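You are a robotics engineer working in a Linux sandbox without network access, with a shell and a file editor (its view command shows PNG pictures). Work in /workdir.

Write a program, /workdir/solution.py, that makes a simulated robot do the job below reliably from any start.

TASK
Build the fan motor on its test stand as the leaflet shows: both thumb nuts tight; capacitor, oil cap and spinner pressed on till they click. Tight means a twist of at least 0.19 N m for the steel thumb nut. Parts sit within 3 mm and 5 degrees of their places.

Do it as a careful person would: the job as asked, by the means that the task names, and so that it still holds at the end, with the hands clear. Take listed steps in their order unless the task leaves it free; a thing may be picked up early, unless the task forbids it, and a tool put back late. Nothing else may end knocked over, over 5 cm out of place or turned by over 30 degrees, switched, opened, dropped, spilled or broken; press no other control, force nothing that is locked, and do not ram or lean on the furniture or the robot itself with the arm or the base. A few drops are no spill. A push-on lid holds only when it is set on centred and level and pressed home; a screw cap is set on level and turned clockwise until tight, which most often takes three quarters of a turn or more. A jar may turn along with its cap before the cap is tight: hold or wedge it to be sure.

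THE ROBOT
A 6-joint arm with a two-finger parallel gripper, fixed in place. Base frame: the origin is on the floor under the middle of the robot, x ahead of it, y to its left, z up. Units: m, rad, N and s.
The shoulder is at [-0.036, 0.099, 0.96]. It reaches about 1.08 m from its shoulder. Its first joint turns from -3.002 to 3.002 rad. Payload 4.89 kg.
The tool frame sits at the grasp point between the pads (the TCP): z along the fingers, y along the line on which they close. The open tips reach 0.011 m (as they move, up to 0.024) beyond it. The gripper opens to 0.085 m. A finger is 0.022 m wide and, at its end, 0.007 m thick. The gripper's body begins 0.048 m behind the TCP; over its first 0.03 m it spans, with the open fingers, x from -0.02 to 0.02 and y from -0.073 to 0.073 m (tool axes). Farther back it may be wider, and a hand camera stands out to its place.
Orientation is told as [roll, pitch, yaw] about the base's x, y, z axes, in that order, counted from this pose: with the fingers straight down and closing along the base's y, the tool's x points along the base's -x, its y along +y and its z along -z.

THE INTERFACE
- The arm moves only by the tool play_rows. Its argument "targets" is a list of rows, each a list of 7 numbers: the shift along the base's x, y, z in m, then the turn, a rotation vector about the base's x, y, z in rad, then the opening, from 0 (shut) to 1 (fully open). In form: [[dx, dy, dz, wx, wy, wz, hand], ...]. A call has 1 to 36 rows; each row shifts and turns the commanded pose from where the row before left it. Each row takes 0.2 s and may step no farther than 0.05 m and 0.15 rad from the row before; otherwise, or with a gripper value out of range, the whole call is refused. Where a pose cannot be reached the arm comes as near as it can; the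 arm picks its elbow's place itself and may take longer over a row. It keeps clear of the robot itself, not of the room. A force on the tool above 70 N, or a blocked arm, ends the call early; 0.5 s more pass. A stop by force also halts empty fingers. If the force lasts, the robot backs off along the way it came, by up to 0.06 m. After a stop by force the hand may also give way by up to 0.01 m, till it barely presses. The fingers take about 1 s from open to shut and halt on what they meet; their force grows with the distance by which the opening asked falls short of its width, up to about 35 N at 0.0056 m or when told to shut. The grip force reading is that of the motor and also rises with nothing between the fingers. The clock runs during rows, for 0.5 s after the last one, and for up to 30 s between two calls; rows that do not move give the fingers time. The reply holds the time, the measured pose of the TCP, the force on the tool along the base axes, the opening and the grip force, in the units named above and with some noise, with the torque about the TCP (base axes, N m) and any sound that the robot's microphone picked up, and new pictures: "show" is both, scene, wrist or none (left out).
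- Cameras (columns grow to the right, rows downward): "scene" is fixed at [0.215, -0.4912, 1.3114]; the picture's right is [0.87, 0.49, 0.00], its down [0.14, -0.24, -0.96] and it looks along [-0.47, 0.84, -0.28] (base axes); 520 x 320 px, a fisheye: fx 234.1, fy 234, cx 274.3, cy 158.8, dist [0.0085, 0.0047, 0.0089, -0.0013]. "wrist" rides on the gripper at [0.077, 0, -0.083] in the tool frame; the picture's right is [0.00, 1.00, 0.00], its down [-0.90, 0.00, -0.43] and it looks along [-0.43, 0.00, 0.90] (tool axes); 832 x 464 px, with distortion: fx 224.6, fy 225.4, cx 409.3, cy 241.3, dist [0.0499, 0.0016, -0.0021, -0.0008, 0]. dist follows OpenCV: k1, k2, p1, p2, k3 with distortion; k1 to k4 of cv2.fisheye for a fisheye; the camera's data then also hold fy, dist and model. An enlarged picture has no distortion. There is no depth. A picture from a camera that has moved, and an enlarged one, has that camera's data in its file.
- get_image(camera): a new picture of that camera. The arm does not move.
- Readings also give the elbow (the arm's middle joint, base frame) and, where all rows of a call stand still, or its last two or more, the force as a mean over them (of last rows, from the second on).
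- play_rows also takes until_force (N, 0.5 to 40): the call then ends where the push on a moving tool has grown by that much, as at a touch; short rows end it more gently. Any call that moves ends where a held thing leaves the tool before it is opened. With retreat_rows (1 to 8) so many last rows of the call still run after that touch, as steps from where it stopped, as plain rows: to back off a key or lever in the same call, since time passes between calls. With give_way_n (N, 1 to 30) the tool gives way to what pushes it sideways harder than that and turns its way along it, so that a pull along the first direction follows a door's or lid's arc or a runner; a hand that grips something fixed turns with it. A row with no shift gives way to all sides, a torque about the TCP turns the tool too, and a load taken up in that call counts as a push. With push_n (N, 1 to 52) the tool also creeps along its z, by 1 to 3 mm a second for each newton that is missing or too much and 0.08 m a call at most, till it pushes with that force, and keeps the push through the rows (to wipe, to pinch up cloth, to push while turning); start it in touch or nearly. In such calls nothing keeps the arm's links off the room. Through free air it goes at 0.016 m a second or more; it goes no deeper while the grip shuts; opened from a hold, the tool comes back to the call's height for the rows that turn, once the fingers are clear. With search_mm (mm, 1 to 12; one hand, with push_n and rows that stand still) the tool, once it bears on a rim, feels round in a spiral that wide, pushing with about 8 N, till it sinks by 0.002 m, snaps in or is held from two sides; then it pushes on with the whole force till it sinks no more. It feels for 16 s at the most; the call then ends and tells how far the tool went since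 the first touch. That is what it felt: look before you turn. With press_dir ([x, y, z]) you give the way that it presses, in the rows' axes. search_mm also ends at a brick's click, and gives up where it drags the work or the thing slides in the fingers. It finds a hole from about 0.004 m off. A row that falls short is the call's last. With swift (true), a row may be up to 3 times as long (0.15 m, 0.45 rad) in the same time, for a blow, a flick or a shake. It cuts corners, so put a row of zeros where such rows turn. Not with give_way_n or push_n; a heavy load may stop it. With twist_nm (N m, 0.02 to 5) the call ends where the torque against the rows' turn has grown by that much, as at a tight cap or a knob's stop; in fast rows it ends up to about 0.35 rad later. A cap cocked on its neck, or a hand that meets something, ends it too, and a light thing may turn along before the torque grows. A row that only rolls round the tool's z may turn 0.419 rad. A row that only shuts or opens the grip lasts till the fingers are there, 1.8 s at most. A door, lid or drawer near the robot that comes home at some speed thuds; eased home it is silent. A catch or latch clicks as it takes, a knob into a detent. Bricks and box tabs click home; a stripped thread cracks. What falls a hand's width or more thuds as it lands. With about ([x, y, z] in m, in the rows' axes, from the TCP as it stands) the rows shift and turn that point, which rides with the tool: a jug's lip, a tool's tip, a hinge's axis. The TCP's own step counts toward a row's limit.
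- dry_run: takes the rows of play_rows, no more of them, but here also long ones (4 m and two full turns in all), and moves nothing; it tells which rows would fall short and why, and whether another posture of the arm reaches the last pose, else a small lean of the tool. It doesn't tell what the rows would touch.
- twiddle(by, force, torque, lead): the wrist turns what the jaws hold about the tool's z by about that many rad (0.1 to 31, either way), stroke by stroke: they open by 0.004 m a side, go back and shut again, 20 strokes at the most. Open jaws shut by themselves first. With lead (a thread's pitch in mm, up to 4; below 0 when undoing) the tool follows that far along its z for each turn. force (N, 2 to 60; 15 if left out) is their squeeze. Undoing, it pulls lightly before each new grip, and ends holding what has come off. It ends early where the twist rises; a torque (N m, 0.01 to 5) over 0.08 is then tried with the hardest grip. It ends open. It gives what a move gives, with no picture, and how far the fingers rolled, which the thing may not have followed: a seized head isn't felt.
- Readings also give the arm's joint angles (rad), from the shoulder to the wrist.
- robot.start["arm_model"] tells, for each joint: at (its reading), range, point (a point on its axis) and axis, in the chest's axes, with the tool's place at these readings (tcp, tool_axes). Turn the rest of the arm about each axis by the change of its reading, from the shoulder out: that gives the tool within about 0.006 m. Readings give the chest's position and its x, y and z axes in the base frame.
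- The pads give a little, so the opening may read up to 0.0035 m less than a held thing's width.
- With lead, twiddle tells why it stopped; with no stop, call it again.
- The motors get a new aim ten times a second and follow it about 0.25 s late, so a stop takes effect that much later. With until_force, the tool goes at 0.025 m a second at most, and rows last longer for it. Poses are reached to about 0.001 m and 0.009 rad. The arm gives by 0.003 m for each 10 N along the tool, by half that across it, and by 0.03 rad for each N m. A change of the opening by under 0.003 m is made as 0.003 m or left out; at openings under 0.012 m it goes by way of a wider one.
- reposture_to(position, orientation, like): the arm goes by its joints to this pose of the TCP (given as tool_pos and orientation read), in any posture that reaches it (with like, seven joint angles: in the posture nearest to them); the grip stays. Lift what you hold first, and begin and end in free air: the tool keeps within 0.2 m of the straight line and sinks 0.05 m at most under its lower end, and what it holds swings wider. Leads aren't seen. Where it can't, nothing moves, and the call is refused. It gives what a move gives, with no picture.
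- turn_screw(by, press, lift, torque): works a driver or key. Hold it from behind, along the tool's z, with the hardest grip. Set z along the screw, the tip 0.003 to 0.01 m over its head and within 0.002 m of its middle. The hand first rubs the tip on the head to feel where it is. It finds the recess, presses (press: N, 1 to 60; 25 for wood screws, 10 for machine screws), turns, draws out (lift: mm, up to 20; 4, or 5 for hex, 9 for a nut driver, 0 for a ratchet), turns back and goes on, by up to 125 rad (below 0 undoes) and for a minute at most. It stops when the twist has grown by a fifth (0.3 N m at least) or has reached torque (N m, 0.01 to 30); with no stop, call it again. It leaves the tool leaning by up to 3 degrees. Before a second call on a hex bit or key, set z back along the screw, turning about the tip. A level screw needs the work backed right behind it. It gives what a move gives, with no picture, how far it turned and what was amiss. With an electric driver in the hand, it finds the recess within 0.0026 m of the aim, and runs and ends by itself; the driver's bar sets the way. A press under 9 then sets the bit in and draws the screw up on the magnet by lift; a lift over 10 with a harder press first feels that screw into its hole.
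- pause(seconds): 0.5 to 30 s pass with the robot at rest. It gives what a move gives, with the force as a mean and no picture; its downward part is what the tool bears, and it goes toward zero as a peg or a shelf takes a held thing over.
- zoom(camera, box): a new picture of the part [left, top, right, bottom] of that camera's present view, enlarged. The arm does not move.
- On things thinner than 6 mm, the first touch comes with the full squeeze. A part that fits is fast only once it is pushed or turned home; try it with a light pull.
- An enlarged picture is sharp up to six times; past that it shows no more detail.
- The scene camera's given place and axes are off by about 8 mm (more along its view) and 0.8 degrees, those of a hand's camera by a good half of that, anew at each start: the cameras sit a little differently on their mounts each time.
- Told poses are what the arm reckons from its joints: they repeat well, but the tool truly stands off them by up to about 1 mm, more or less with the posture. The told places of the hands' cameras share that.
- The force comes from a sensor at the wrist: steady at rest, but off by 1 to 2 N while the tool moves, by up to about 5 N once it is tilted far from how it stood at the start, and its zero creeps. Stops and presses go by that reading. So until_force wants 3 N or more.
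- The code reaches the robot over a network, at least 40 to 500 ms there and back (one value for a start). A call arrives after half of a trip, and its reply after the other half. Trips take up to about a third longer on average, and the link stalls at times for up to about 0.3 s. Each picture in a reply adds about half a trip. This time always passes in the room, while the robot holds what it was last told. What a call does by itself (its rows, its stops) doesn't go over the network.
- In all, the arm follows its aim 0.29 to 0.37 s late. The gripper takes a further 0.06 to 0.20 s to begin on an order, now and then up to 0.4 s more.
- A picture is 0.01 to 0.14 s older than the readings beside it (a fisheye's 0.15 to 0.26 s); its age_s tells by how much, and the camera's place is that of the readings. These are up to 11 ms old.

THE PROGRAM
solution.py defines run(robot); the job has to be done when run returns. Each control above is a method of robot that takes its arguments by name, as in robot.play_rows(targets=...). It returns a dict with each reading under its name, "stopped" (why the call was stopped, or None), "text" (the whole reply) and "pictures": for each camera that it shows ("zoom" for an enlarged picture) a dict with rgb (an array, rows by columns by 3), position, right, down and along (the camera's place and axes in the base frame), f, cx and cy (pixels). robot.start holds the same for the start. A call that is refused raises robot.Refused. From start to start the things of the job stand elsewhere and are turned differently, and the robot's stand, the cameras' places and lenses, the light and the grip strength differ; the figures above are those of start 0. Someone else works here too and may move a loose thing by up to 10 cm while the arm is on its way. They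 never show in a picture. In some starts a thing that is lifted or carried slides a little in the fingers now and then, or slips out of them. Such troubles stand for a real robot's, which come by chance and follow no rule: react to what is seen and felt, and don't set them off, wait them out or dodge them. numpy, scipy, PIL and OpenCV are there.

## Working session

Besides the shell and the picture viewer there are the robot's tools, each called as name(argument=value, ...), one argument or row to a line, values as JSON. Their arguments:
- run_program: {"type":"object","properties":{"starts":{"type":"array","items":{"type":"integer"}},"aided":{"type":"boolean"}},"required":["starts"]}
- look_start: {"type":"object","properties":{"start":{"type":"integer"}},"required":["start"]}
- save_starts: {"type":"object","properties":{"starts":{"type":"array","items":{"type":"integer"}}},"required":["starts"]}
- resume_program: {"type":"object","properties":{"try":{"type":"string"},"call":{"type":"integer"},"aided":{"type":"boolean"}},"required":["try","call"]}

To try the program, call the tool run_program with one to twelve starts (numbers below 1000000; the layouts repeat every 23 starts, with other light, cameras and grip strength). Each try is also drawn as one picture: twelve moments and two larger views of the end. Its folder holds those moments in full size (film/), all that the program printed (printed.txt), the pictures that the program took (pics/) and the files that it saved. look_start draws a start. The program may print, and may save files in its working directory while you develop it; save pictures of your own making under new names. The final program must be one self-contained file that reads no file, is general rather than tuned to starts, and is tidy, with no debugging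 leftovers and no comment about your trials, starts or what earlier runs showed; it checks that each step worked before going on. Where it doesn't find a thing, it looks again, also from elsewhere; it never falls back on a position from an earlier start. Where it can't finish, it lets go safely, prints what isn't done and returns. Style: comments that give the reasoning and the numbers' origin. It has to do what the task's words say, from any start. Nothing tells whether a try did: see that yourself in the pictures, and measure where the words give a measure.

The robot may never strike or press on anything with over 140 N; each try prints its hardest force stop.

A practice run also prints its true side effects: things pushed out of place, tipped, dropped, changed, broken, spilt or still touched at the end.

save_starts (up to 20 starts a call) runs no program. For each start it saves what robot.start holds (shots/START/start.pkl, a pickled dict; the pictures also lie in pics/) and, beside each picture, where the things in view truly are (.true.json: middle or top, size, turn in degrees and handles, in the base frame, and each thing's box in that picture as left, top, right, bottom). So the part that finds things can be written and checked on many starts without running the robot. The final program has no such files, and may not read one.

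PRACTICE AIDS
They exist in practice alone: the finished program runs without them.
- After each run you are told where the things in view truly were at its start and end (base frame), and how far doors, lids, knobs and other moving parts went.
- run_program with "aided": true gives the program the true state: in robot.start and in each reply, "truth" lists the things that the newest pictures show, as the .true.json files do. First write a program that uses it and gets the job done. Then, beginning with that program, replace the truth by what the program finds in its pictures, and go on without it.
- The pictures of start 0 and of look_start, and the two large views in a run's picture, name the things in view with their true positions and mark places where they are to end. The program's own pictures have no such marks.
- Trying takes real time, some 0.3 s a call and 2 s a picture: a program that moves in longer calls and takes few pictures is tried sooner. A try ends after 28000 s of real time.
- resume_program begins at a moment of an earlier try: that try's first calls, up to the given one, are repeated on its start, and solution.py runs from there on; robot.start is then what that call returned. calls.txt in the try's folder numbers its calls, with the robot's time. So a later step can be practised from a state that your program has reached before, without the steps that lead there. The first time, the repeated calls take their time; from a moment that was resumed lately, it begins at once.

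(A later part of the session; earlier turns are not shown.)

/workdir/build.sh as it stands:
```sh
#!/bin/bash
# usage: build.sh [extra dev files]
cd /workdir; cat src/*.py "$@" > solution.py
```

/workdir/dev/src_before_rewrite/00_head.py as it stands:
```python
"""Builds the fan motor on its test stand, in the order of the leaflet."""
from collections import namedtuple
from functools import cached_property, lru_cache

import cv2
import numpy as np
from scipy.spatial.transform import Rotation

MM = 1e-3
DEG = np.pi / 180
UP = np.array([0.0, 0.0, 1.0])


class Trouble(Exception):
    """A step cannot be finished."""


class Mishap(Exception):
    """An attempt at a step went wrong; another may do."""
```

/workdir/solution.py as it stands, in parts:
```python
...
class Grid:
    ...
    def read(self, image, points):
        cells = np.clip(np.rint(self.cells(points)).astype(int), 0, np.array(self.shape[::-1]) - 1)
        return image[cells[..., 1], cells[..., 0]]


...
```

```bash
cat /tmp/a.txt /tmp/b.txt
```

```text
0 t54
    capacitor r1.03 tilt91: c10.0 w40 phi90 pick 28 place 0 t6 STAGE 90
1 t60
    capacitor r0.89 tilt76: c5.4 w26 phi55 pick 21 place 55 t3
    rotor r0.86 tilt92: c9.2 w8 phi90 pick 3 place 0 t11 STAGE 90
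2 t92
    capacitor r0.96 tilt90: c7.7 w40 phi90 pick 13 place 0 t6 STAGE 90
    red bracket r0.67 tilt0: c5.2 w24 phi0 pick 0 place 0 t18 STAGE 0
    rotor r0.89 tilt89: c10.6 w8 phi105 pick 16 place 15 t18 STAGE 90
    spinner r1.15 tilt94: None t3 FAIL
3 t64
    capacitor r0.75 tilt90: c6.9 w26 phi62 pick 28 place 62 t3
    rubber mount r0.80 tilt0: c11.1 w18 phi25 pick 25 place 25 t11
    rubber mount r0.72 tilt89: c9.0 w18 phi48 pick 43 place 23 t11 STAGE 25
    bearing r0.88 tilt0: c9.5 w16 phi12 pick 12 place 12 t7
4 t37

5 t87
    capacitor r0.91 tilt89: c10.3 w26 phi62 pick 28 place 62 t6 STAGE 0
    rubber mount r0.81 tilt90: c9.3 w18 phi90 pick 2 place 0 t4 STAGE 90
    silver bracket r0.85 tilt54: c23.4 w12 phi90 pick 38 place 38 t25 STAGE 54
6 t73
    capacitor r0.90 tilt92: c6.6 w26 phi55 pick 37 place 55 t3
    rotor r0.74 tilt90: c9.2 w37 phi90 pick 3 place 0 t15 STAGE 90
    spacer r0.67 tilt86: c9.4 w14 phi75 pick 11 place 15 t7 STAGE 90
    spacer r0.80 tilt90: c13.8 w14 phi55 pick 35 place 55 t7
7 t39
    capacitor r0.99 tilt89: c8.8 w40 phi90 pick 34 place 0 t5 STAGE 90
    thumb nut r0.73 tilt90: c7.5 w25 phi62 pick 29 place 62 t2
    spinner r0.65 tilt27: c4.6 w22 phi0 pick 27 place 0 t3 STAGE 0
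8 t52
    capacitor r0.97 tilt90: c7.8 w26 phi40 pick 50 place 40 t6 STAGE 0
    bearing r0.95 tilt92: c10.8 w16 phi75 pick 19 place 15 t4 STAGE 90
    bearing r0.84 tilt90: c7.5 w16 phi75 pick 15 place 50 t5 STAGE 25
9 t66
    capacitor r0.92 tilt91: c7.8 w26 phi62 pick 29 place 62 t3
    rotor r0.79 tilt62: c6.0 w8 phi55 pick 7 place 55 t13
    thumb nut r0.88 tilt86: c9.0 w25 phi90 pick 5 place 0 t4 STAGE 90
    thumb nut r0.78 tilt90: c4.4 w25 phi55 pick 35 place 55 t2
10 t45
    capacitor r0.92 tilt90: c8.1 w40 phi90 pick 15 place 0 t7 STAGE 90
11 t76
    capacitor r0.95 tilt88: c8.0 w40 phi90 pick 26 place 0 t8 STAGE 90
    rotor r0.98 tilt93: c17.8 w37 phi105 pick 14 place 21 t19 STAGE 90
12 t72
    capacitor r0.96 tilt90: c7.5 w40 phi90 pick 17 place 0 t5 STAGE 90
    rotor r0.93 tilt92: c9.5 w37 phi105 pick 13 place 15 t13 STAGE 90
    spacer r0.79 tilt90: c10.4 w14 phi75 pick 15 place 15 t4 STAGE 90
    spacer r0.77 tilt90: c13.8 w14 phi55 pick 35 place 55 t6
    spinner r0.68 tilt29: c3.4 w22 phi0 pick 29 place 0 t2 STAGE 0
13 t59
    capacitor r0.82 tilt106: c11.0 w26 phi90 pick 17 place 0 t6 STAGE 90
    bearing r0.87 tilt89: c9.6 w16 phi75 pick 16 place 15 t4 STAGE 90
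    bearing r0.79 tilt90: c7.5 w16 phi75 pick 15 place 50 t4 STAGE 25
14 t69
    capacitor r0.91 tilt90: c7.7 w40 phi90 pick 11 place 0 t7 STAGE 90
    rotor r0.86 tilt94: c9.0 w37 phi75 pick 19 place 15 t15 STAGE 90
15 t44

16 t64
    capacitor r1.03 tilt89: c9.3 w40 phi90 pick 32 place 0 t5 STAGE 90
    rubber mount r0.96 tilt90: c15.3 w18 phi55 pick 35 place 55 t7
    rotor r0.97 tilt94: c11.8 w8 phi120 pick 26 place 30 t13 STAGE 90
17 t62
    capacitor r0.84 tilt91: c8.2 w40 phi90 pick 8 place 0 t6 STAGE 90
    rubber mount r0.63 tilt90: c9.9 w18 phi55 pick 35 place 30 t12 STAGE 25
    spinner r0.61 tilt27: c4.3 w22 phi0 pick 27 place 0 t3 STAGE 0
18 t49
    capacitor r0.93 tilt89: c10.3 w26 phi90 pick 11 place 0 t6 STAGE 90
    bearing r0.65 tilt0: c9.2 w16 phi12 pick 12 place 12 t7
19 t76
    capacitor r0.96 tilt88: c9.4 w40 phi90 pick 29 place 0 t6 STAGE 90
    rubber mount r0.76 tilt0: c9.1 w18 phi6 pick 6 place 6 t10
    silver bracket r1.01 tilt0: None t27 FAIL
    spinner r0.82 tilt90: c7.6 w22 phi75 pick 16 place 50 t3 STAGE 25
20 t74
    capacitor r0.89 tilt90: c6.5 w26 phi55 pick 36 place 55 t3
    rotor r0.70 tilt89: c9.7 w37 phi90 pick 1 place 0 t16 STAGE 90
21 t64
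    capacitor r0.97 tilt88: c10.6 w40 phi90 pick 37 place 0 t7 STAGE 90
    rotor r0.83 tilt95: c9.9 w37 phi90 pick 6 place 0 t13 STAGE 90
22 t43
    capacitor r0.64 tilt89: c7.5 w26 phi55 pick 34 place 55 t3
    spinner r1.08 tilt43: None t2 FAIL
```

```bash
cd /workdir && ./build.sh dev/wrap.py && python3 -c "import ast;ast.parse(open('solution.py').read())" && python3 -m pyflakes solution.py 2>/dev/null | head; free -m; df -h /workdir | tail -1; du -sh runs
```

```text
               total        used        free      shared  buff/cache   available
Mem:            3984         345        3372          13         492        3639
Swap:              0           0           0
/dev/vda        252G  3.8G   78G   5% /
2.2G	runs
```

run_program(
  starts=[1,2,3,5,19],
  aided=true,
)

```text
start 1: the program ran to its end; ended at 2065 s after 969 calls; force stops 0; side effects: none; picture: runs/024_start1/film.png
truly, at the start (base frame, m): motor test stand middle [0.58, 0.591, 0.812], turned -48.0 degrees; rubber mount middle [0.391, 0.839, 0.776], turned 106.0 degrees; rubber mount middle [0.233, 0.719, 0.776], turned -141.0 degrees; red rear bracket middle [0.421, 0.647, 0.786], turned 115.0 degrees; sleeve bearing middle [0.31, 0.606, 0.776], turned -36.0 degrees; felt ring middle [0.272, 0.753, 0.778], turned -45.0 degrees; sleeve bearing middle [0.354, 0.58, 0.776], turned -45.0 degrees; felt ring middle [0.315, 0.711, 0.778], turned -45.0 degrees; wound stator middle [0.449, 0.718, 0.785], turned -45.0 degrees; cage rotor middle [0.708, 0.605, 0.777], turned 151.0 degrees; yellow spacer middle [0.651, 0.501, 0.765], turned 58.0 degrees; silver front bracket middle [0.346, 0.792, 0.782], turned -45.0 degrees; teal fan blade middle [0.842, 0.289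, 0.782], turned 115.0 degrees; steel thumb nut middle [0.586, 0.396, 0.778], turned -90.0 degrees; steel thumb nut middle [0.762, 0.405, 0.778], turned -114.0 degrees; black oil cap middle [0.62, 0.301, 0.777], turned -23.0 degrees
truly, at the end (base frame, m): motor test stand middle [0.58, 0.591, 0.812], turned -48.0 degrees; red rear bracket middle [0.58, 0.591, 0.8], turned -48.0 degrees; wound stator middle [0.58, 0.591, 0.821], turned 132.0 degrees; cage rotor middle [0.58, 0.592, 0.85], turned 140.0 degrees; silver front bracket middle [0.58, 0.592, 0.843], turned 132.0 degrees; teal fan blade middle [0.58, 0.592, 0.885], turned -138.0 degrees; steel thumb nut middle [0.604, 0.564, 0.86], turned -45.0 degrees; steel thumb nut middle [0.556, 0.618, 0.86], turned 141.0 degrees; black oil cap middle [0.58, 0.592, 0.859], turned -63.0 degrees; cream spinner middle [0.58, 0.592, 0.911], turned 54.0 degrees; blue run capacitor middle [0.593, 0.517, 0.794], turned -44.0 degrees; rotor board middle [0.724, 0.36, 0.775], turned -45.0 degrees; stator board middle [0.361, 0.714, 0.769], turned -45.0 degrees
capacitor fitted
rubber mount fitted
rubber mount fitted
red bracket fitted
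bearing fitted
felt ring fitted
stator fitted
rotor fitted
spacer fitted
silver bracket fitted
thumb nut fitted
thumb nut fitted
bearing fitted
felt ring fitted
oil cap fitted
fan blade fitted
spinner fitted

start 2: the program ran to its end; ended at 79 s after 50 calls; force stops 0; side effects: none; picture: runs/024_start2/film.png
truly, at the start (base frame, m): motor test stand middle [0.615, 0.516, 0.812], turned -138.0 degrees; rubber mount middle [0.412, 0.751, 0.776], turned -71.0 degrees; rubber mount middle [0.361, 0.675, 0.776], turned -135.0 degrees; red rear bracket middle [0.457, 0.537, 0.772], turned 41.0 degrees; sleeve bearing middle [0.363, 0.612, 0.776], turned 165.0 degrees; felt ring middle [0.343, 0.753, 0.778], turned -45.0 degrees; sleeve bearing middle [0.537, 0.626, 0.767], turned -65.0 degrees; felt ring middle [0.385, 0.711, 0.778], turned -45.0 degrees; wound stator middle [0.497, 0.689, 0.785], turned -147.0 degrees; cage rotor middle [0.853, 0.415, 0.788], turned 48.0 degrees; yellow spacer middle [0.747, 0.616, 0.765], turned 123.0 degrees; silver front bracket middle [0.473, 0.828, 0.782], turned -40.0 degrees; teal fan blade middle [0.885, 0.361, 0.784], turned -42.0 degrees; steel thumb nut middle [0.681, 0.404, 0.778], turned 37.0 degrees; steel thumb nut middle [0.7, 0.303, 0.778], turned -41.0 degrees; black oil cap middle [0.815, 0.261, 0.777], turned 20.0 degrees
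truly, at the end (base frame, m): motor test stand middle [0.615, 0.516, 0.812], turned -138.0 degrees; red rear bracket middle [0.457, 0.537, 0.772], turned 41.0 degrees; sleeve bearing middle [0.537, 0.626, 0.767], turned -65.0 degrees; wound stator middle [0.497, 0.689, 0.785], turned -147.0 degrees; cage rotor middle [0.853, 0.415, 0.788], turned 48.0 degrees; yellow spacer middle [0.747, 0.616, 0.765], turned 123.0 degrees; silver front bracket middle [0.473, 0.828, 0.782], turned -40.0 degrees; teal fan blade middle [0.885, 0.361, 0.784], turned -42.0 degrees; steel thumb nut middle [0.681, 0.404, 0.778], turned 37.0 degrees; steel thumb nut middle [0.7, 0.303, 0.778], turned -41.0 degrees; black oil cap middle [0.815, 0.261, 0.777], turned 20.0 degrees; cream spinner middle [0.777, 0.215, 0.779], turned -137.0 degrees; rotor board middle [0.792, 0.362, 0.775], turned -41.0 degrees; stator board middle [0.431, 0.714, 0.769], turned -45.0 degrees
stopped: the test stand was not recognised. Not done: capacitor, rubber mount, rubber mount, red bracket, bearing, felt ring, stator, rotor, spacer, silver bracket, thumb nut, thumb nut, bearing, felt ring, oil cap, fan blade, spinner

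start 3: the program ran to its end; ended at 2229 s after 995 calls; force stops 0; side effects: none; picture: runs/024_start3/film.png
truly, at the start (base frame, m): motor test stand middle [0.48, 0.621, 0.812], turned -53.0 degrees; rubber mount middle [0.172, 0.712, 0.768], turned 135.0 degrees; rubber mount middle [0.411, 0.722, 0.767], turned 177.0 degrees; red rear bracket middle [0.267, 0.736, 0.785], turned 39.0 degrees; sleeve bearing middle [0.345, 0.74, 0.776], turned -112.0 degrees; felt ring middle [0.201, 0.824, 0.778], turned -45.0 degrees; sleeve bearing middle [0.466, 0.779, 0.767], turned 61.0 degrees; felt ring middle [0.244, 0.781, 0.778], turned -45.0 degrees; wound stator middle [0.396, 0.822, 0.785], turned 70.0 degrees; cage rotor middle [0.531, 0.736, 0.82], turned -132.0 degrees; yellow spacer middle [0.626, 0.52, 0.774], turned 18.0 degrees; silver front bracket middle [0.248, 0.872, 0.782], turned -35.0 degrees; teal fan blade middle [0.773, 0.381, 0.783], turned 39.0 degrees; steel thumb nut middle [0.555, 0.496, 0.778], turned 104.0 degrees; steel thumb nut middle [0.634, 0.348, 0.778], turned 159.0 degrees; black oil cap middle [0.587, 0.319, 0.777], turned -8.0 degrees
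truly, at the end (base frame, m): motor test stand middle [0.479, 0.621, 0.812], turned -53.0 degrees; red rear bracket middle [0.479, 0.622, 0.8], turned -53.0 degrees; wound stator middle [0.479, 0.621, 0.821], turned 127.0 degrees; cage rotor middle [0.48, 0.621, 0.85], turned -126.0 degrees; silver front bracket middle [0.479, 0.621, 0.843], turned -52.0 degrees; teal fan blade middle [0.479, 0.621, 0.885], turned 36.0 degrees; steel thumb nut middle [0.457, 0.65, 0.86], turned 167.0 degrees; black oil cap middle [0.479, 0.621, 0.859], turned 129.0 degrees; cream spinner middle [0.48, 0.621, 0.911], turned -74.0 degrees; blue run capacitor middle [0.487, 0.546, 0.794], turned -30.0 degrees; rotor board middle [0.657, 0.434, 0.775], turned -50.0 degrees; stator board middle [0.29, 0.785, 0.769], turned -45.0 degrees
capacitor: it does not go on; trying again
capacitor fitted
rubber mount fitted
rubber mount fitted
red bracket: it slipped out of the fingers; trying again
red bracket fitted
bearing fitted
felt ring fitted
stator fitted
rotor fitted
spacer fitted
silver bracket fitted
thumb nut fitted
thumb nut fitted
bearing fitted
felt ring fitted
oil cap fitted
fan blade fitted
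spinner fitted

start 5: the program ran to its end; ended at 3015 s after 1241 calls; force stops 0; side effects: none; picture: runs/024_start5/film.png
truly, at the start (base frame, m): motor test stand middle [0.486, 0.491, 0.812], turned -38.0 degrees; rubber mount middle [0.227, 0.62, 0.776], turned -136.0 degrees; rubber mount middle [0.51, 0.672, 0.768], turned 60.0 degrees; red rear bracket middle [0.377, 0.623, 0.786], turned 137.0 degrees; sleeve bearing middle [0.259, 0.577, 0.776], turned -114.0 degrees; felt ring middle [0.237, 0.718, 0.778], turned -45.0 degrees; sleeve bearing middle [0.303, 0.797, 0.776], turned -163.0 degrees; felt ring middle [0.279, 0.675, 0.778], turned -45.0 degrees; wound stator middle [0.431, 0.664, 0.785], turned -47.0 degrees; cage rotor middle [0.581, 0.602, 0.82], turned -103.0 degrees; yellow spacer middle [0.635, 0.492, 0.765], turned -158.0 degrees; silver front bracket middle [0.45, 0.755, 0.774], turned 131.0 degrees; teal fan blade middle [0.833, 0.28, 0.781], turned 45.0 degrees; steel thumb nut middle [0.627, 0.343, 0.778], turned -96.0 degrees; steel thumb nut middle [0.72, 0.223, 0.778], turned -45.0 degrees; black oil cap middle [0.721, 0.363, 0.777], turned 13.0 degrees
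truly, at the end (base frame, m): motor test stand middle [0.486, 0.49, 0.812], turned -38.0 degrees; rubber mount middle [0.514, 0.468, 0.781], turned 82.0 degrees; red rear bracket middle [0.486, 0.491, 0.8], turned -38.0 degrees; wound stator middle [0.486, 0.491, 0.821], turned 142.0 degrees; cage rotor middle [0.486, 0.491, 0.85], turned -103.0 degrees; silver front bracket middle [0.486, 0.49, 0.843], turned -39.0 degrees; teal fan blade middle [0.486, 0.49, 0.886], turned 142.0 degrees; steel thumb nut middle [0.458, 0.513, 0.86], turned -49.0 degrees; black oil cap middle [0.486, 0.49, 0.859], turned -14.0 degrees; cream spinner middle [0.486, 0.491, 0.911], turned -100.0 degrees; blue run capacitor middle [0.512, 0.42, 0.794], turned 4.0 degrees; rotor board middle [0.686, 0.325, 0.775], turned -45.0 degrees; stator board middle [0.325, 0.679, 0.769], turned -45.0 degrees
capacitor fitted
rubber mount fitted
rubber mount fitted
red bracket fitted
bearing fitted
felt ring fitted
stator fitted
rotor fitted
spacer fitted
silver bracket fitted
thumb nut: it slipped out of the fingers; trying again
thumb nut fitted
thumb nut: it does not come free; trying again
thumb nut fitted
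bearing: it slipped out of the fingers; trying again
bearing fitted
felt ring fitted
oil cap fitted
fan blade fitted
spinner fitted

start 19: the program ran to its end; ended at 890 s after 421 calls; force stops 0; side effects: none; picture: runs/024_start19/film.png
truly, at the start (base frame, m): motor test stand middle [0.584, 0.667, 0.812], turned 53.0 degrees; rubber mount middle [0.228, 0.76, 0.776], turned -60.0 degrees; rubber mount middle [0.269, 0.735, 0.776], turned -45.0 degrees; red rear bracket middle [0.462, 0.734, 0.781], turned -18.0 degrees; sleeve bearing middle [0.552, 0.786, 0.767], turned 1.0 degrees; felt ring middle [0.272, 0.824, 0.778], turned -45.0 degrees; sleeve bearing middle [0.395, 0.63, 0.767], turned -170.0 degrees; felt ring middle [0.315, 0.781, 0.778], turned -45.0 degrees; wound stator middle [0.385, 0.824, 0.785], turned 149.0 degrees; cage rotor middle [0.655, 0.517, 0.829], turned -159.0 degrees; silver front bracket middle [0.396, 0.947, 0.773], turned 126.0 degrees; teal fan blade middle [0.859, 0.44, 0.783], turned -14.0 degrees; steel thumb nut middle [0.543, 0.483, 0.769], turned 121.0 degrees; steel thumb nut middle [0.655, 0.395, 0.778], turned 124.0 degrees; black oil cap middle [0.673, 0.328, 0.777], turned -46.0 degrees; cream spinner middle [0.831, 0.276, 0.771], turned 73.0 degrees
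truly, at the end (base frame, m): motor test stand middle [0.584, 0.667, 0.812], turned 53.0 degrees; rubber mount middle [0.562, 0.638, 0.781], turned -147.0 degrees; red rear bracket middle [0.584, 0.666, 0.8], turned 53.0 degrees; sleeve bearing middle [0.552, 0.786, 0.767], turned 1.0 degrees; felt ring middle [0.272, 0.824, 0.778], turned -45.0 degrees; wound stator middle [0.584, 0.666, 0.821], turned 53.0 degrees; cage rotor middle [0.584, 0.666, 0.85], turned -146.0 degrees; yellow spacer middle [0.584, 0.666, 0.838], turned 141.0 degrees; silver front bracket middle [0.396, 0.947, 0.773], turned 126.0 degrees; teal fan blade middle [0.859, 0.44, 0.783], turned -14.0 degrees; steel thumb nut middle [0.543, 0.483, 0.769], turned 121.0 degrees; steel thumb nut middle [0.655, 0.395, 0.778], turned 124.0 degrees; black oil cap middle [0.673, 0.328, 0.777], turned -46.0 degrees; cream spinner middle [0.831, 0.276, 0.771], turned 73.0 degrees; blue run capacitor middle [0.655, 0.694, 0.794], turned -26.0 degrees; rotor board middle [0.722, 0.423, 0.775], turned -46.0 degrees
capacitor fitted
the rubber mount is not where it was; trying again
rubber mount fitted
rubber mount fitted
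red bracket fitted
bearing fitted
felt ring fitted
stator fitted
rotor fitted
spacer fitted
stopped: the silver bracket cannot be gripped where it lies. Not done: silver bracket, thumb nut, thumb nut, bearing, felt ring, oil cap, fan blade, spinner
```

```bash
cd /workdir; ls; wc -l src/*.py; ls runs | tail -20
```

```text
build.sh
dev
pics
runs
shots
solution.py
src
start0
tab.py
tr.sh
    22 src/00_head.py
    74 src/10_geom.py
   151 src/20_arm.py
   179 src/30_camera.py
   283 src/40_shape.py
   113 src/50_parts.py
   287 src/55_find.py
   314 src/60_room.py
    42 src/70_steps.py
   249 src/80_workplace.py
   148 src/85_carry.py
   284 src/90_build.py
  2146 total
016_start0
016_start4
016_start7
017_start0
018_start0
019_start0
019_start15
019_start4
020_start15
021_start15
022_start4
023_start0
023_start1
023_start15
023_start4
024_start1
024_start19
024_start2
024_start3
024_start5
```

```bash
cd /workdir; cat src/00_head.py src/10_geom.py src/20_arm.py src/30_camera.py
```

```text
"""Builds the fan motor on its test stand, in the order of the leaflet."""
from collections import namedtuple
from contextlib import suppress
from functools import cached_property, lru_cache

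import cv2
import numpy as np
from scipy.spatial.transform import Rotation

MM = 1e-3
DEG = np.pi / 180
UP = np.array([0.0, 0.0, 1.0])


class Trouble(Exception):
    """A step cannot be finished."""


class Mishap(Exception):
    """An attempt at a step went wrong; another may do."""


# ------------------------------------------------------------------ geometry
# Poses are 4 x 4 matrices. Most functions take stacks of them as well.

def unit(v):
    v = np.asarray(v, float)
    return v / np.maximum(np.linalg.norm(v, axis=-1, keepdims=True), 1e-12)


def dot(a, b):
    return np.sum(a * b, axis=-1)


def angle(a, b):
    return np.arccos(np.clip(dot(unit(a), unit(b)), -1, 1))


def heading(azimuth):
    return np.stack([np.cos(azimuth), np.sin(azimuth), 0 * np.asarray(azimuth)], -1)


def pose(R=None, p=(0, 0, 0)):
    R = np.eye(3) if R is None else np.asarray(R)
    p = np.asarray(p, float)
    T = np.zeros(np.broadcast_shapes(R.shape[:-2], p.shape[:-1]) + (4, 4))
    T[..., :3, :3], T[..., :3, 3], T[..., 3, 3] = R, p, 1
    return T


def turn(rotvec):
    return Rotation.from_rotvec(rotvec).as_matrix()


def spin(yaw):
    return pose(turn(np.multiply.outer(yaw, UP)))


def shift(x=0.0, y=0.0, z=0.0):
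    return pose(p=(x, y, z))


def inv(T):
    return np.linalg.inv(T)


def apply(T, points):
    return points @ np.swapaxes(T[..., :3, :3], -1, -2) + T[..., None, :3, 3]


def at(T, point):
    return T[..., :3, :3] @ np.asarray(point, float) + T[..., :3, 3]


def frame(z, x):
    """The rotation with this z axis whose x axis is nearest to x."""
    z = unit(z)
    y = unit(np.cross(z, x))
    return np.stack(np.broadcast_arrays(np.cross(y, z), y, z), -1)


def swing(a, b):
    """The smallest rotation that takes direction a to direction b."""
    return turn(unit(np.cross(a, b)) * angle(a, b)[..., None])


def rotvec(R):
    return Rotation.from_matrix(R).as_rotvec()


def tool_axes(yaw, lean=0.0, toward=None):
    """Fingers down and the camera looking toward yaw, then leant toward an azimuth."""
    side = heading((yaw if toward is None else toward) - np.pi / 2)
    return turn(side * lean) @ frame(-UP, -heading(yaw))


# ------------------------------------------------------------------- the arm

FULL_OPENING = 0.0852
STIFFNESS = 3800    # N/m: how hard the arm resists being pushed aside
# The hand camera's nominal pose on the tool, from the robot's description.
CAMERA = pose(frame([-0.43, 0, 0.9016], [0, 1, 0]), [0.077, 0, -0.083])


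def tip_reach(opening):
    """How far the finger tips stand beyond the TCP: they swing on 57 mm links."""
    return np.interp(opening, [0.02, 0.038, 0.05, 0.06, 0.073, FULL_OPENING],
                     [0.0244, 0.0231, 0.0213, 0.0192, 0.0156, 0.0111])


class Kinematics:
    """Closed-form inverse kinematics for the elbow-up, wrist-down posture."""

    def __init__(self, start):
        model = start["arm_model"]
        point = np.array(model["point"]) + start["chest position"]
        axis = np.array(model["axis"])
        tcp = np.array(model["tcp"]) + start["chest position"]
        self.base = point[0]
        self.upper, self.fore = (np.linalg.norm(np.cross(point[k + 1] - point[k], axis[1]))
                                 for k in (2, 3))
        self.offset = (tcp - self.base) @ axis[1]
        self.wrist = abs((tcp - point[4]) @ axis[5])
        self.hand = (tcp - point[5]) @ axis[6]
        self.limits = np.array(model["range"])[[0, 1, 3, 4, 5, 6]]

    def solve(self, T):
        """Joint angles, the reach to spare (m), and the hand's, wrist's and elbow's joints."""
        z = T[..., :3, 2]
        centre = T[..., :3, 3] - self.hand * z
        rel = centre - self.base
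        q1 = np.arctan2(rel[..., 1], rel[..., 0]) - np.arcsin(
            np.minimum(self.offset / np.hypot(rel[..., 0], rel[..., 1]), 1))
        out, side = heading(q1), heading(q1 + np.pi / 2)
        back = unit(np.cross(side, z))
        wrist = centre + self.wrist * back
        r, h = dot(wrist - self.base, out), wrist[..., 2] - self.base[2]
        a, b = self.upper, self.fore
        q3 = np.arccos(np.clip((r * r + h * h - a * a - b * b) / (2 * a * b), -1, 1))
        q2 = np.arctan2(r, h) - np.arctan2(b * np.sin(q3), a + b * np.cos(q3))
        q4 = q2 + q3 + np.arctan2(-back[..., 2], -dot(back, out))
        q6 = np.arctan2(dot(T[..., :3, 0], np.cross(z, back)), dot(T[..., :3, 0], back))
        elbow = self.base + a * (np.sin(q2)[..., None] * out + np.cos(q2)[..., None] * UP)
        joints = np.stack([q1, q2, q3, q4, angle(side, z), q6], -1)
        return joints, a + b - np.hypot(r, h), (centre, wrist, wrist - self.offset * side, elbow)

    def reaches(self, T, spare=0.004):
        joints, left, _ = self.solve(T)
        inside = (joints > self.limits[:, 0] + 0.06) & (joints < self.limits[:, 1] - 0.12)
        return inside.all(-1) & (left > spare) & (np.sin(joints[..., 4]) > 0.4)

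    def with_roll(self, p, z, roll):
        """The tool pose at p that points along z with the last joint at this angle."""
        T = pose(frame(z, np.array([1.0, 0.0, 0.0])), p)
        return T @ spin(roll - self.solve(T)[0][..., 5])

    def drawn_in(self, T, spare=0.006):
        """The same pose, moved toward the shoulder as far as it is out of reach."""
        T = T.copy()
        for _ in range(4):
            lack = np.maximum(spare - self.solve(T)[1], 0)
            T[..., :3, 3] -= 1.1 * lack[..., None] * unit((T[..., :3, 3] - self.base) * [1, 1, 0])
        return T

    def between(self, A, B, step=0.04, swivel=0.12):
        """Poses from A to B; the last joint runs evenly, so it never crosses its stop."""
        roll_a, roll_b = self.solve(A)[0][5], self.solve(B)[0][5]
        sweep = np.hypot(angle(A[:3, 2], B[:3, 2]), roll_b - roll_a)
        span = np.linalg.norm(B[:3, 3] - A[:3, 3])
        count = int(np.ceil(max(span / step, (sweep + 1.6 * span) / swivel, 1e-6)))
        k = np.arange(1, count + 1)[:, None] / count
        path = self.with_roll(A[:3, 3] * (1 - k) + B[:3, 3] * k, A[:3, 2] * (1 - k) + B[:3, 2] * k,
                              roll_a + k[:, 0] * (roll_b - roll_a))
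        path[:-1] = self.drawn_in(path[:-1], min(0.006, self.solve(A)[1], self.solve(B)[1]))
        return path

    def azimuth(self, point):
        rel = np.asarray(point)[..., :2] - self.base[:2]
        return np.arctan2(rel[..., 1], rel[..., 0])


class Arm:
    """Moves the tool. Every move starts from the measured pose, so errors never add up."""

    def __init__(self, robot):
        self.robot = robot
        self.kin = Kinematics(robot.start)
        self.reading = robot.start
        self.opening = FULL_OPENING
        self.clicks = 0

    @property
    def tool(self):
        turned = Rotation.from_euler("xyz", self.reading["orientation"]).as_matrix()
        return pose(turned @ np.diag([-1.0, 1.0, -1.0]), self.reading["tool_pos"])

    @property
    def width(self):
        return self.reading["width"]

    @property
    def force(self):
        return np.array(self.reading["force"])

    def row(self, step=(0, 0, 0), swivel=(0, 0, 0)):
        return [*map(float, step), *map(float, swivel), float(min(self.opening / FULL_OPENING, 1))]

    def rows(self, path, start=None):
        rows, last = [], self.tool if start is None else start
        for T in path:
            step, swivel = T[:3, 3] - last[:3, 3], rotvec(T[:3, :3] @ last[:3, :3].T)
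            count = 1 + int(max(np.linalg.norm(step) / 0.049, np.linalg.norm(swivel) / 0.148))
            rows += [self.row(step / count, swivel / count)] * count
            last = T
        return rows

    def play(self, rows, **options):
        """Plays rows; tells whether they ran to their end."""
        for k in range(0, len(rows), 36):
            self.reading = self.robot.play_rows(targets=rows[k:k + 36], **options)
            self.clicks += sum(line.startswith("heard") and ("snap" in line or "click" in line)
                               for line in self.reading["text"].splitlines())
            if self.reading["stopped"]:
                return False
        return True

    def follow(self, *stations, step=0.04, **options):
        path, last = [], self.tool
        for T in stations:
            path += list(self.kin.between(last, T, step))
            last = T
        return not path or self.play(self.rows(path) + [self.row()], **options)

    def nudge(self, move):
        return self.follow(pose(p=move) @ self.tool, step=0.006)

    def lower(self, depth, force):
        """Goes straight down until it meets a force. A stop comes 0.25 s late, so at this
        pace, 4 mm a second, the force overshoots by only some 3 N."""
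        count = int(np.ceil(depth / (0.8 * MM)))
        return self.play([self.row(-depth / count * UP)] * count, until_force=force)

    def grip(self, opening):
        self.opening = opening
        self.play([self.row()] * 2)


# ---------------------------------------------------------------- the camera

def told_pose(picture):
    axes = np.array([picture["right"], picture["down"], picture["along"]]).T
    return pose(turn(rotvec(axes)), picture["position"])


class View:
    """One enlarged picture: a pinhole camera without distortion.

    told is the camera's pose if it sat on the hand as it should. screens are (shape, pose)
    pairs that stand before this view alone: the fingers.
    """

    def __init__(self, picture, told, mount_error, screens=()):
        self.rgb, self.f, self.screens = picture["rgb"], picture["f"], screens
        self.centre = np.array([picture["cx"], picture["cy"]])
        self.size = np.array(self.rgb.shape[1::-1])
        self.told, self.pose = told, told @ mount_error

    @property
    def eye(self):
        return self.pose[:3, 3]

    @cached_property
    def tone(self):
        """The smoothed picture on a near-logarithmic scale: edges count alike in shade and light."""
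        return np.log(cv2.GaussianBlur(self.rgb.astype(np.float32), (0, 0), 0.9) + 40)

    def project(self, points):
        q = (points - self.eye) @ self.pose[:3, :3]
        return q[..., :2] / np.maximum(q[..., 2:], 1e-3) * self.f + self.centre

    def shows(self, pixels, margin=2):
        return ((pixels > margin) & (pixels < self.size - 1 - margin)).all(-1)

    def ray(self, pixels):
        flat = (np.asarray(pixels, float) - self.centre) / self.f
        return unit(np.concatenate([flat, np.ones_like(flat[..., :1])], -1) @ self.pose[:3, :3].T)

    def on_level(self, pixels, z):
        ray = self.ray(pixels)
        return self.eye + ray * ((z - self.eye[2]) / ray[..., 2])[..., None]

    def scale(self, point):
        """Pixels per metre at a point."""
        return self.f / ((point - self.eye) @ self.pose[:3, 2])

    def from_above(self, image, grid, z, border=0):
        """An image of this view laid out on a grid at height z."""
        lens = np.array([[self.f, 0, self.centre[0]], [0, self.f, self.centre[1]], [0, 0, 1]])
        plane = np.diag([grid.cell, grid.cell, 0.0])
        plane[:, 2] = np.r_[grid.origin, z] - self.eye
        return cv2.warpPerspective(image, lens @ self.pose[:3, :3].T @ plane, grid.shape[::-1],
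                                   flags=cv2.INTER_LINEAR | cv2.WARP_INVERSE_MAP,
                                   borderValue=(border,) * 4)

    def footprint(self, z):
        return self.on_level(np.array([[0, 0], [1, 0], [1, 1], [0, 1]]) * self.size, z)[:, :2]


class Grid:
    """Square cells over a level rectangle; rows run along y."""

    def __init__(self, low, high, cell):
        self.origin, self.cell = np.array(low[:2], float), cell
        self.shape = tuple(int(n) for n in np.ceil((np.array(high[:2]) - self.origin) / cell)[::-1])

    def cells(self, points):
        return (np.asarray(points)[..., :2] - self.origin) / self.cell

    def points(self, cells, z):
        flat = self.origin + np.asarray(cells) * self.cell
        return np.concatenate([flat, np.full_like(flat[..., :1], z)], -1)

    def window(self, points):
        """The part of the grid round some points, and its slices in the whole."""
        low, high = (np.clip(v, 0, self.shape[::-1]).astype(int) for v in (
            self.cells(points).min(0) - 1, self.cells(points).max(0) + 2))
        part = Grid(self.points(low, 0), self.points(high - 0.5, 0), self.cell)
        return part, (slice(low[1], high[1]), slice(low[0], high[0]))

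    def read(self, image, points):
        cells = np.clip(np.rint(self.cells(points)).astype(int), 0, np.array(self.shape[::-1]) - 1)
        return image[cells[..., 1], cells[..., 0]]


def sample(image, pixels):
    """Bilinear samples at an (m, n, 2) array of pixels."""
    return cv2.remap(image, pixels.astype(np.float32), None, cv2.INTER_LINEAR,
                     borderMode=cv2.BORDER_REPLICATE)


def peak_offset(before, peak, after):
    return 0.5 * (before - after) / np.minimum(before - 2 * peak + after, -1e-9)


def match_bench(views, z, radius, most):
    """Pairs of pixels that show the same mark on the bench top, found in views laid flat:
    within a radius of each other, and at most so many for each two views."""
    half, cell = 13, 0.6 * MM
    reach = int(radius / cell)
    flats = []
    for view in views:
        middle = view.on_level(view.size / 2, z)
        grid = Grid(np.round(middle / cell) * cell - 450 * cell, middle + 450 * cell, cell)
        grey = view.from_above(view.tone.mean(2), grid, z)
        valid = cv2.erode(np.uint8(grey > 3.6), np.ones((2 * half + 15,) * 2), borderValue=0)
        grey = cv2.GaussianBlur(grey, (0, 0), 0.8) - cv2.GaussianBlur(grey, (0, 0), 4)
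        # Clipping keeps the bold edges of the parts from outweighing the wood's faint marks.
        grey = np.clip(grey, -0.04, 0.04)
        corners = cv2.goodFeaturesToTrack(grey, 260, 0.001, 16, mask=valid, blockSize=9)
        flats.append((grid, np.pad(grey, half + reach), valid,
                      np.zeros((0, 2), int) if corners is None else corners[:, 0].astype(int)))
    pairs = []
    for i, (grid, grey, _, corners) in enumerate(flats):
        for j, (other_grid, other, valid, _) in enumerate(flats[:i]):
            points = grid.points(corners, z)
            shared = other_grid.read(valid, points) > 0
            found = []
            for (x, y), point in list(zip(corners[shared] + reach, points[shared]))[:most]:
                u, v = np.rint(other_grid.cells(point)).astype(int)
                size = 2 * half + 1
                fit = cv2.matchTemplate(other[v:v + size + 2 * reach, u:u + size + 2 * reach],
                                        grey[y:y + size, x:x + size], cv2.TM_CCOEFF_NORMED)
                _, best, _, (a, b) = cv2.minMaxLoc(fit)
                if best > 0.72 and 0 < min(a, b) and max(a, b) < 2 * reach:
                    fine = [peak_offset(*fit[b, a - 1:a + 2]), peak_offset(*fit[b - 1:b + 2, a])]
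                    found.append((point, other_grid.points(np.add([u + a, v + b], fine) - reach, z)))
            if len(found) >= 4:
                here, there = np.array(found).transpose(1, 0, 2)
                pairs.append((i, j, views[i].project(here), views[j].project(there)))
    return pairs


def calibrate(views, z):
    """Finds how the camera really sits on the hand, and the bench's height.

    Marks on the bench top must fall together from all views. Each view may also be off
    a little by itself, since the arm's own reckoning varies with its posture.
    """
    x = np.zeros(7 + 6 * len(views))
    x[6] = z
    slack = np.r_[[8 * MM] * 3, [0.015] * 3, 0.05, ([0.15 * MM] * 3 + [0.0004] * 3) * len(views)]

    def small_move(v):
        return pose(turn(v[3:6]), v[:3])

    def landing(k, pixels):
        view = views[k]
        points, ray = view.on_level(pixels, x[6]), view.ray(pixels)
        slope = ray[:, :2] / ray[:, 2:]
        axes = view.pose[:3, :3].T
        moves = np.concatenate([np.broadcast_to(axes, (len(ray), 3, 3)),
                                np.cross(axes, (points - view.eye)[:, None])], 1)
        J = np.zeros((len(ray), 2, len(x)))
        J[..., :6] = np.swapaxes(moves[..., :2] - moves[..., 2:] * slope[:, None], 1, 2)
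        J[..., 6], J[..., 7 + 6 * k:13 + 6 * k] = slope, J[..., :6]
        return points[:, :2], J

    for radius, most, tolerances in ((24, 16, (8, 5, 3, 2, 1.5, 1)), (3, 40, (0.7, 0.4, 0.25, 0.2))):
        pairs = match_bench(views, x[6], radius * MM, most)
        if len(pairs) < 10:
            raise Trouble("the bench top shows too few marks to calibrate the camera")
        for tolerance in tolerances:
            H, g = np.diag(slack ** -2.0), -(x - z * (np.arange(len(x)) == 6)) / slack ** 2
            for i, j, here, there in pairs:
                (a, Ja), (b, Jb) = landing(i, here), landing(j, there)
                miss = np.linalg.norm(a - b, axis=1) / (tolerance * MM)
                w = np.repeat(1 / (1 + miss ** 2) ** 2, 2) / (1.5 * tolerance * MM) ** 2
                J = (Ja - Jb).reshape(-1, len(x))
                H += (J.T * w) @ J
                g += (J.T * w) @ (b - a).ravel()
            x += np.linalg.solve(H, g)
            for k, view in enumerate(views):
                view.pose = view.told @ small_move(x) @ small_move(x[7 + 6 * k:])
    return small_move(x), x[6]
```

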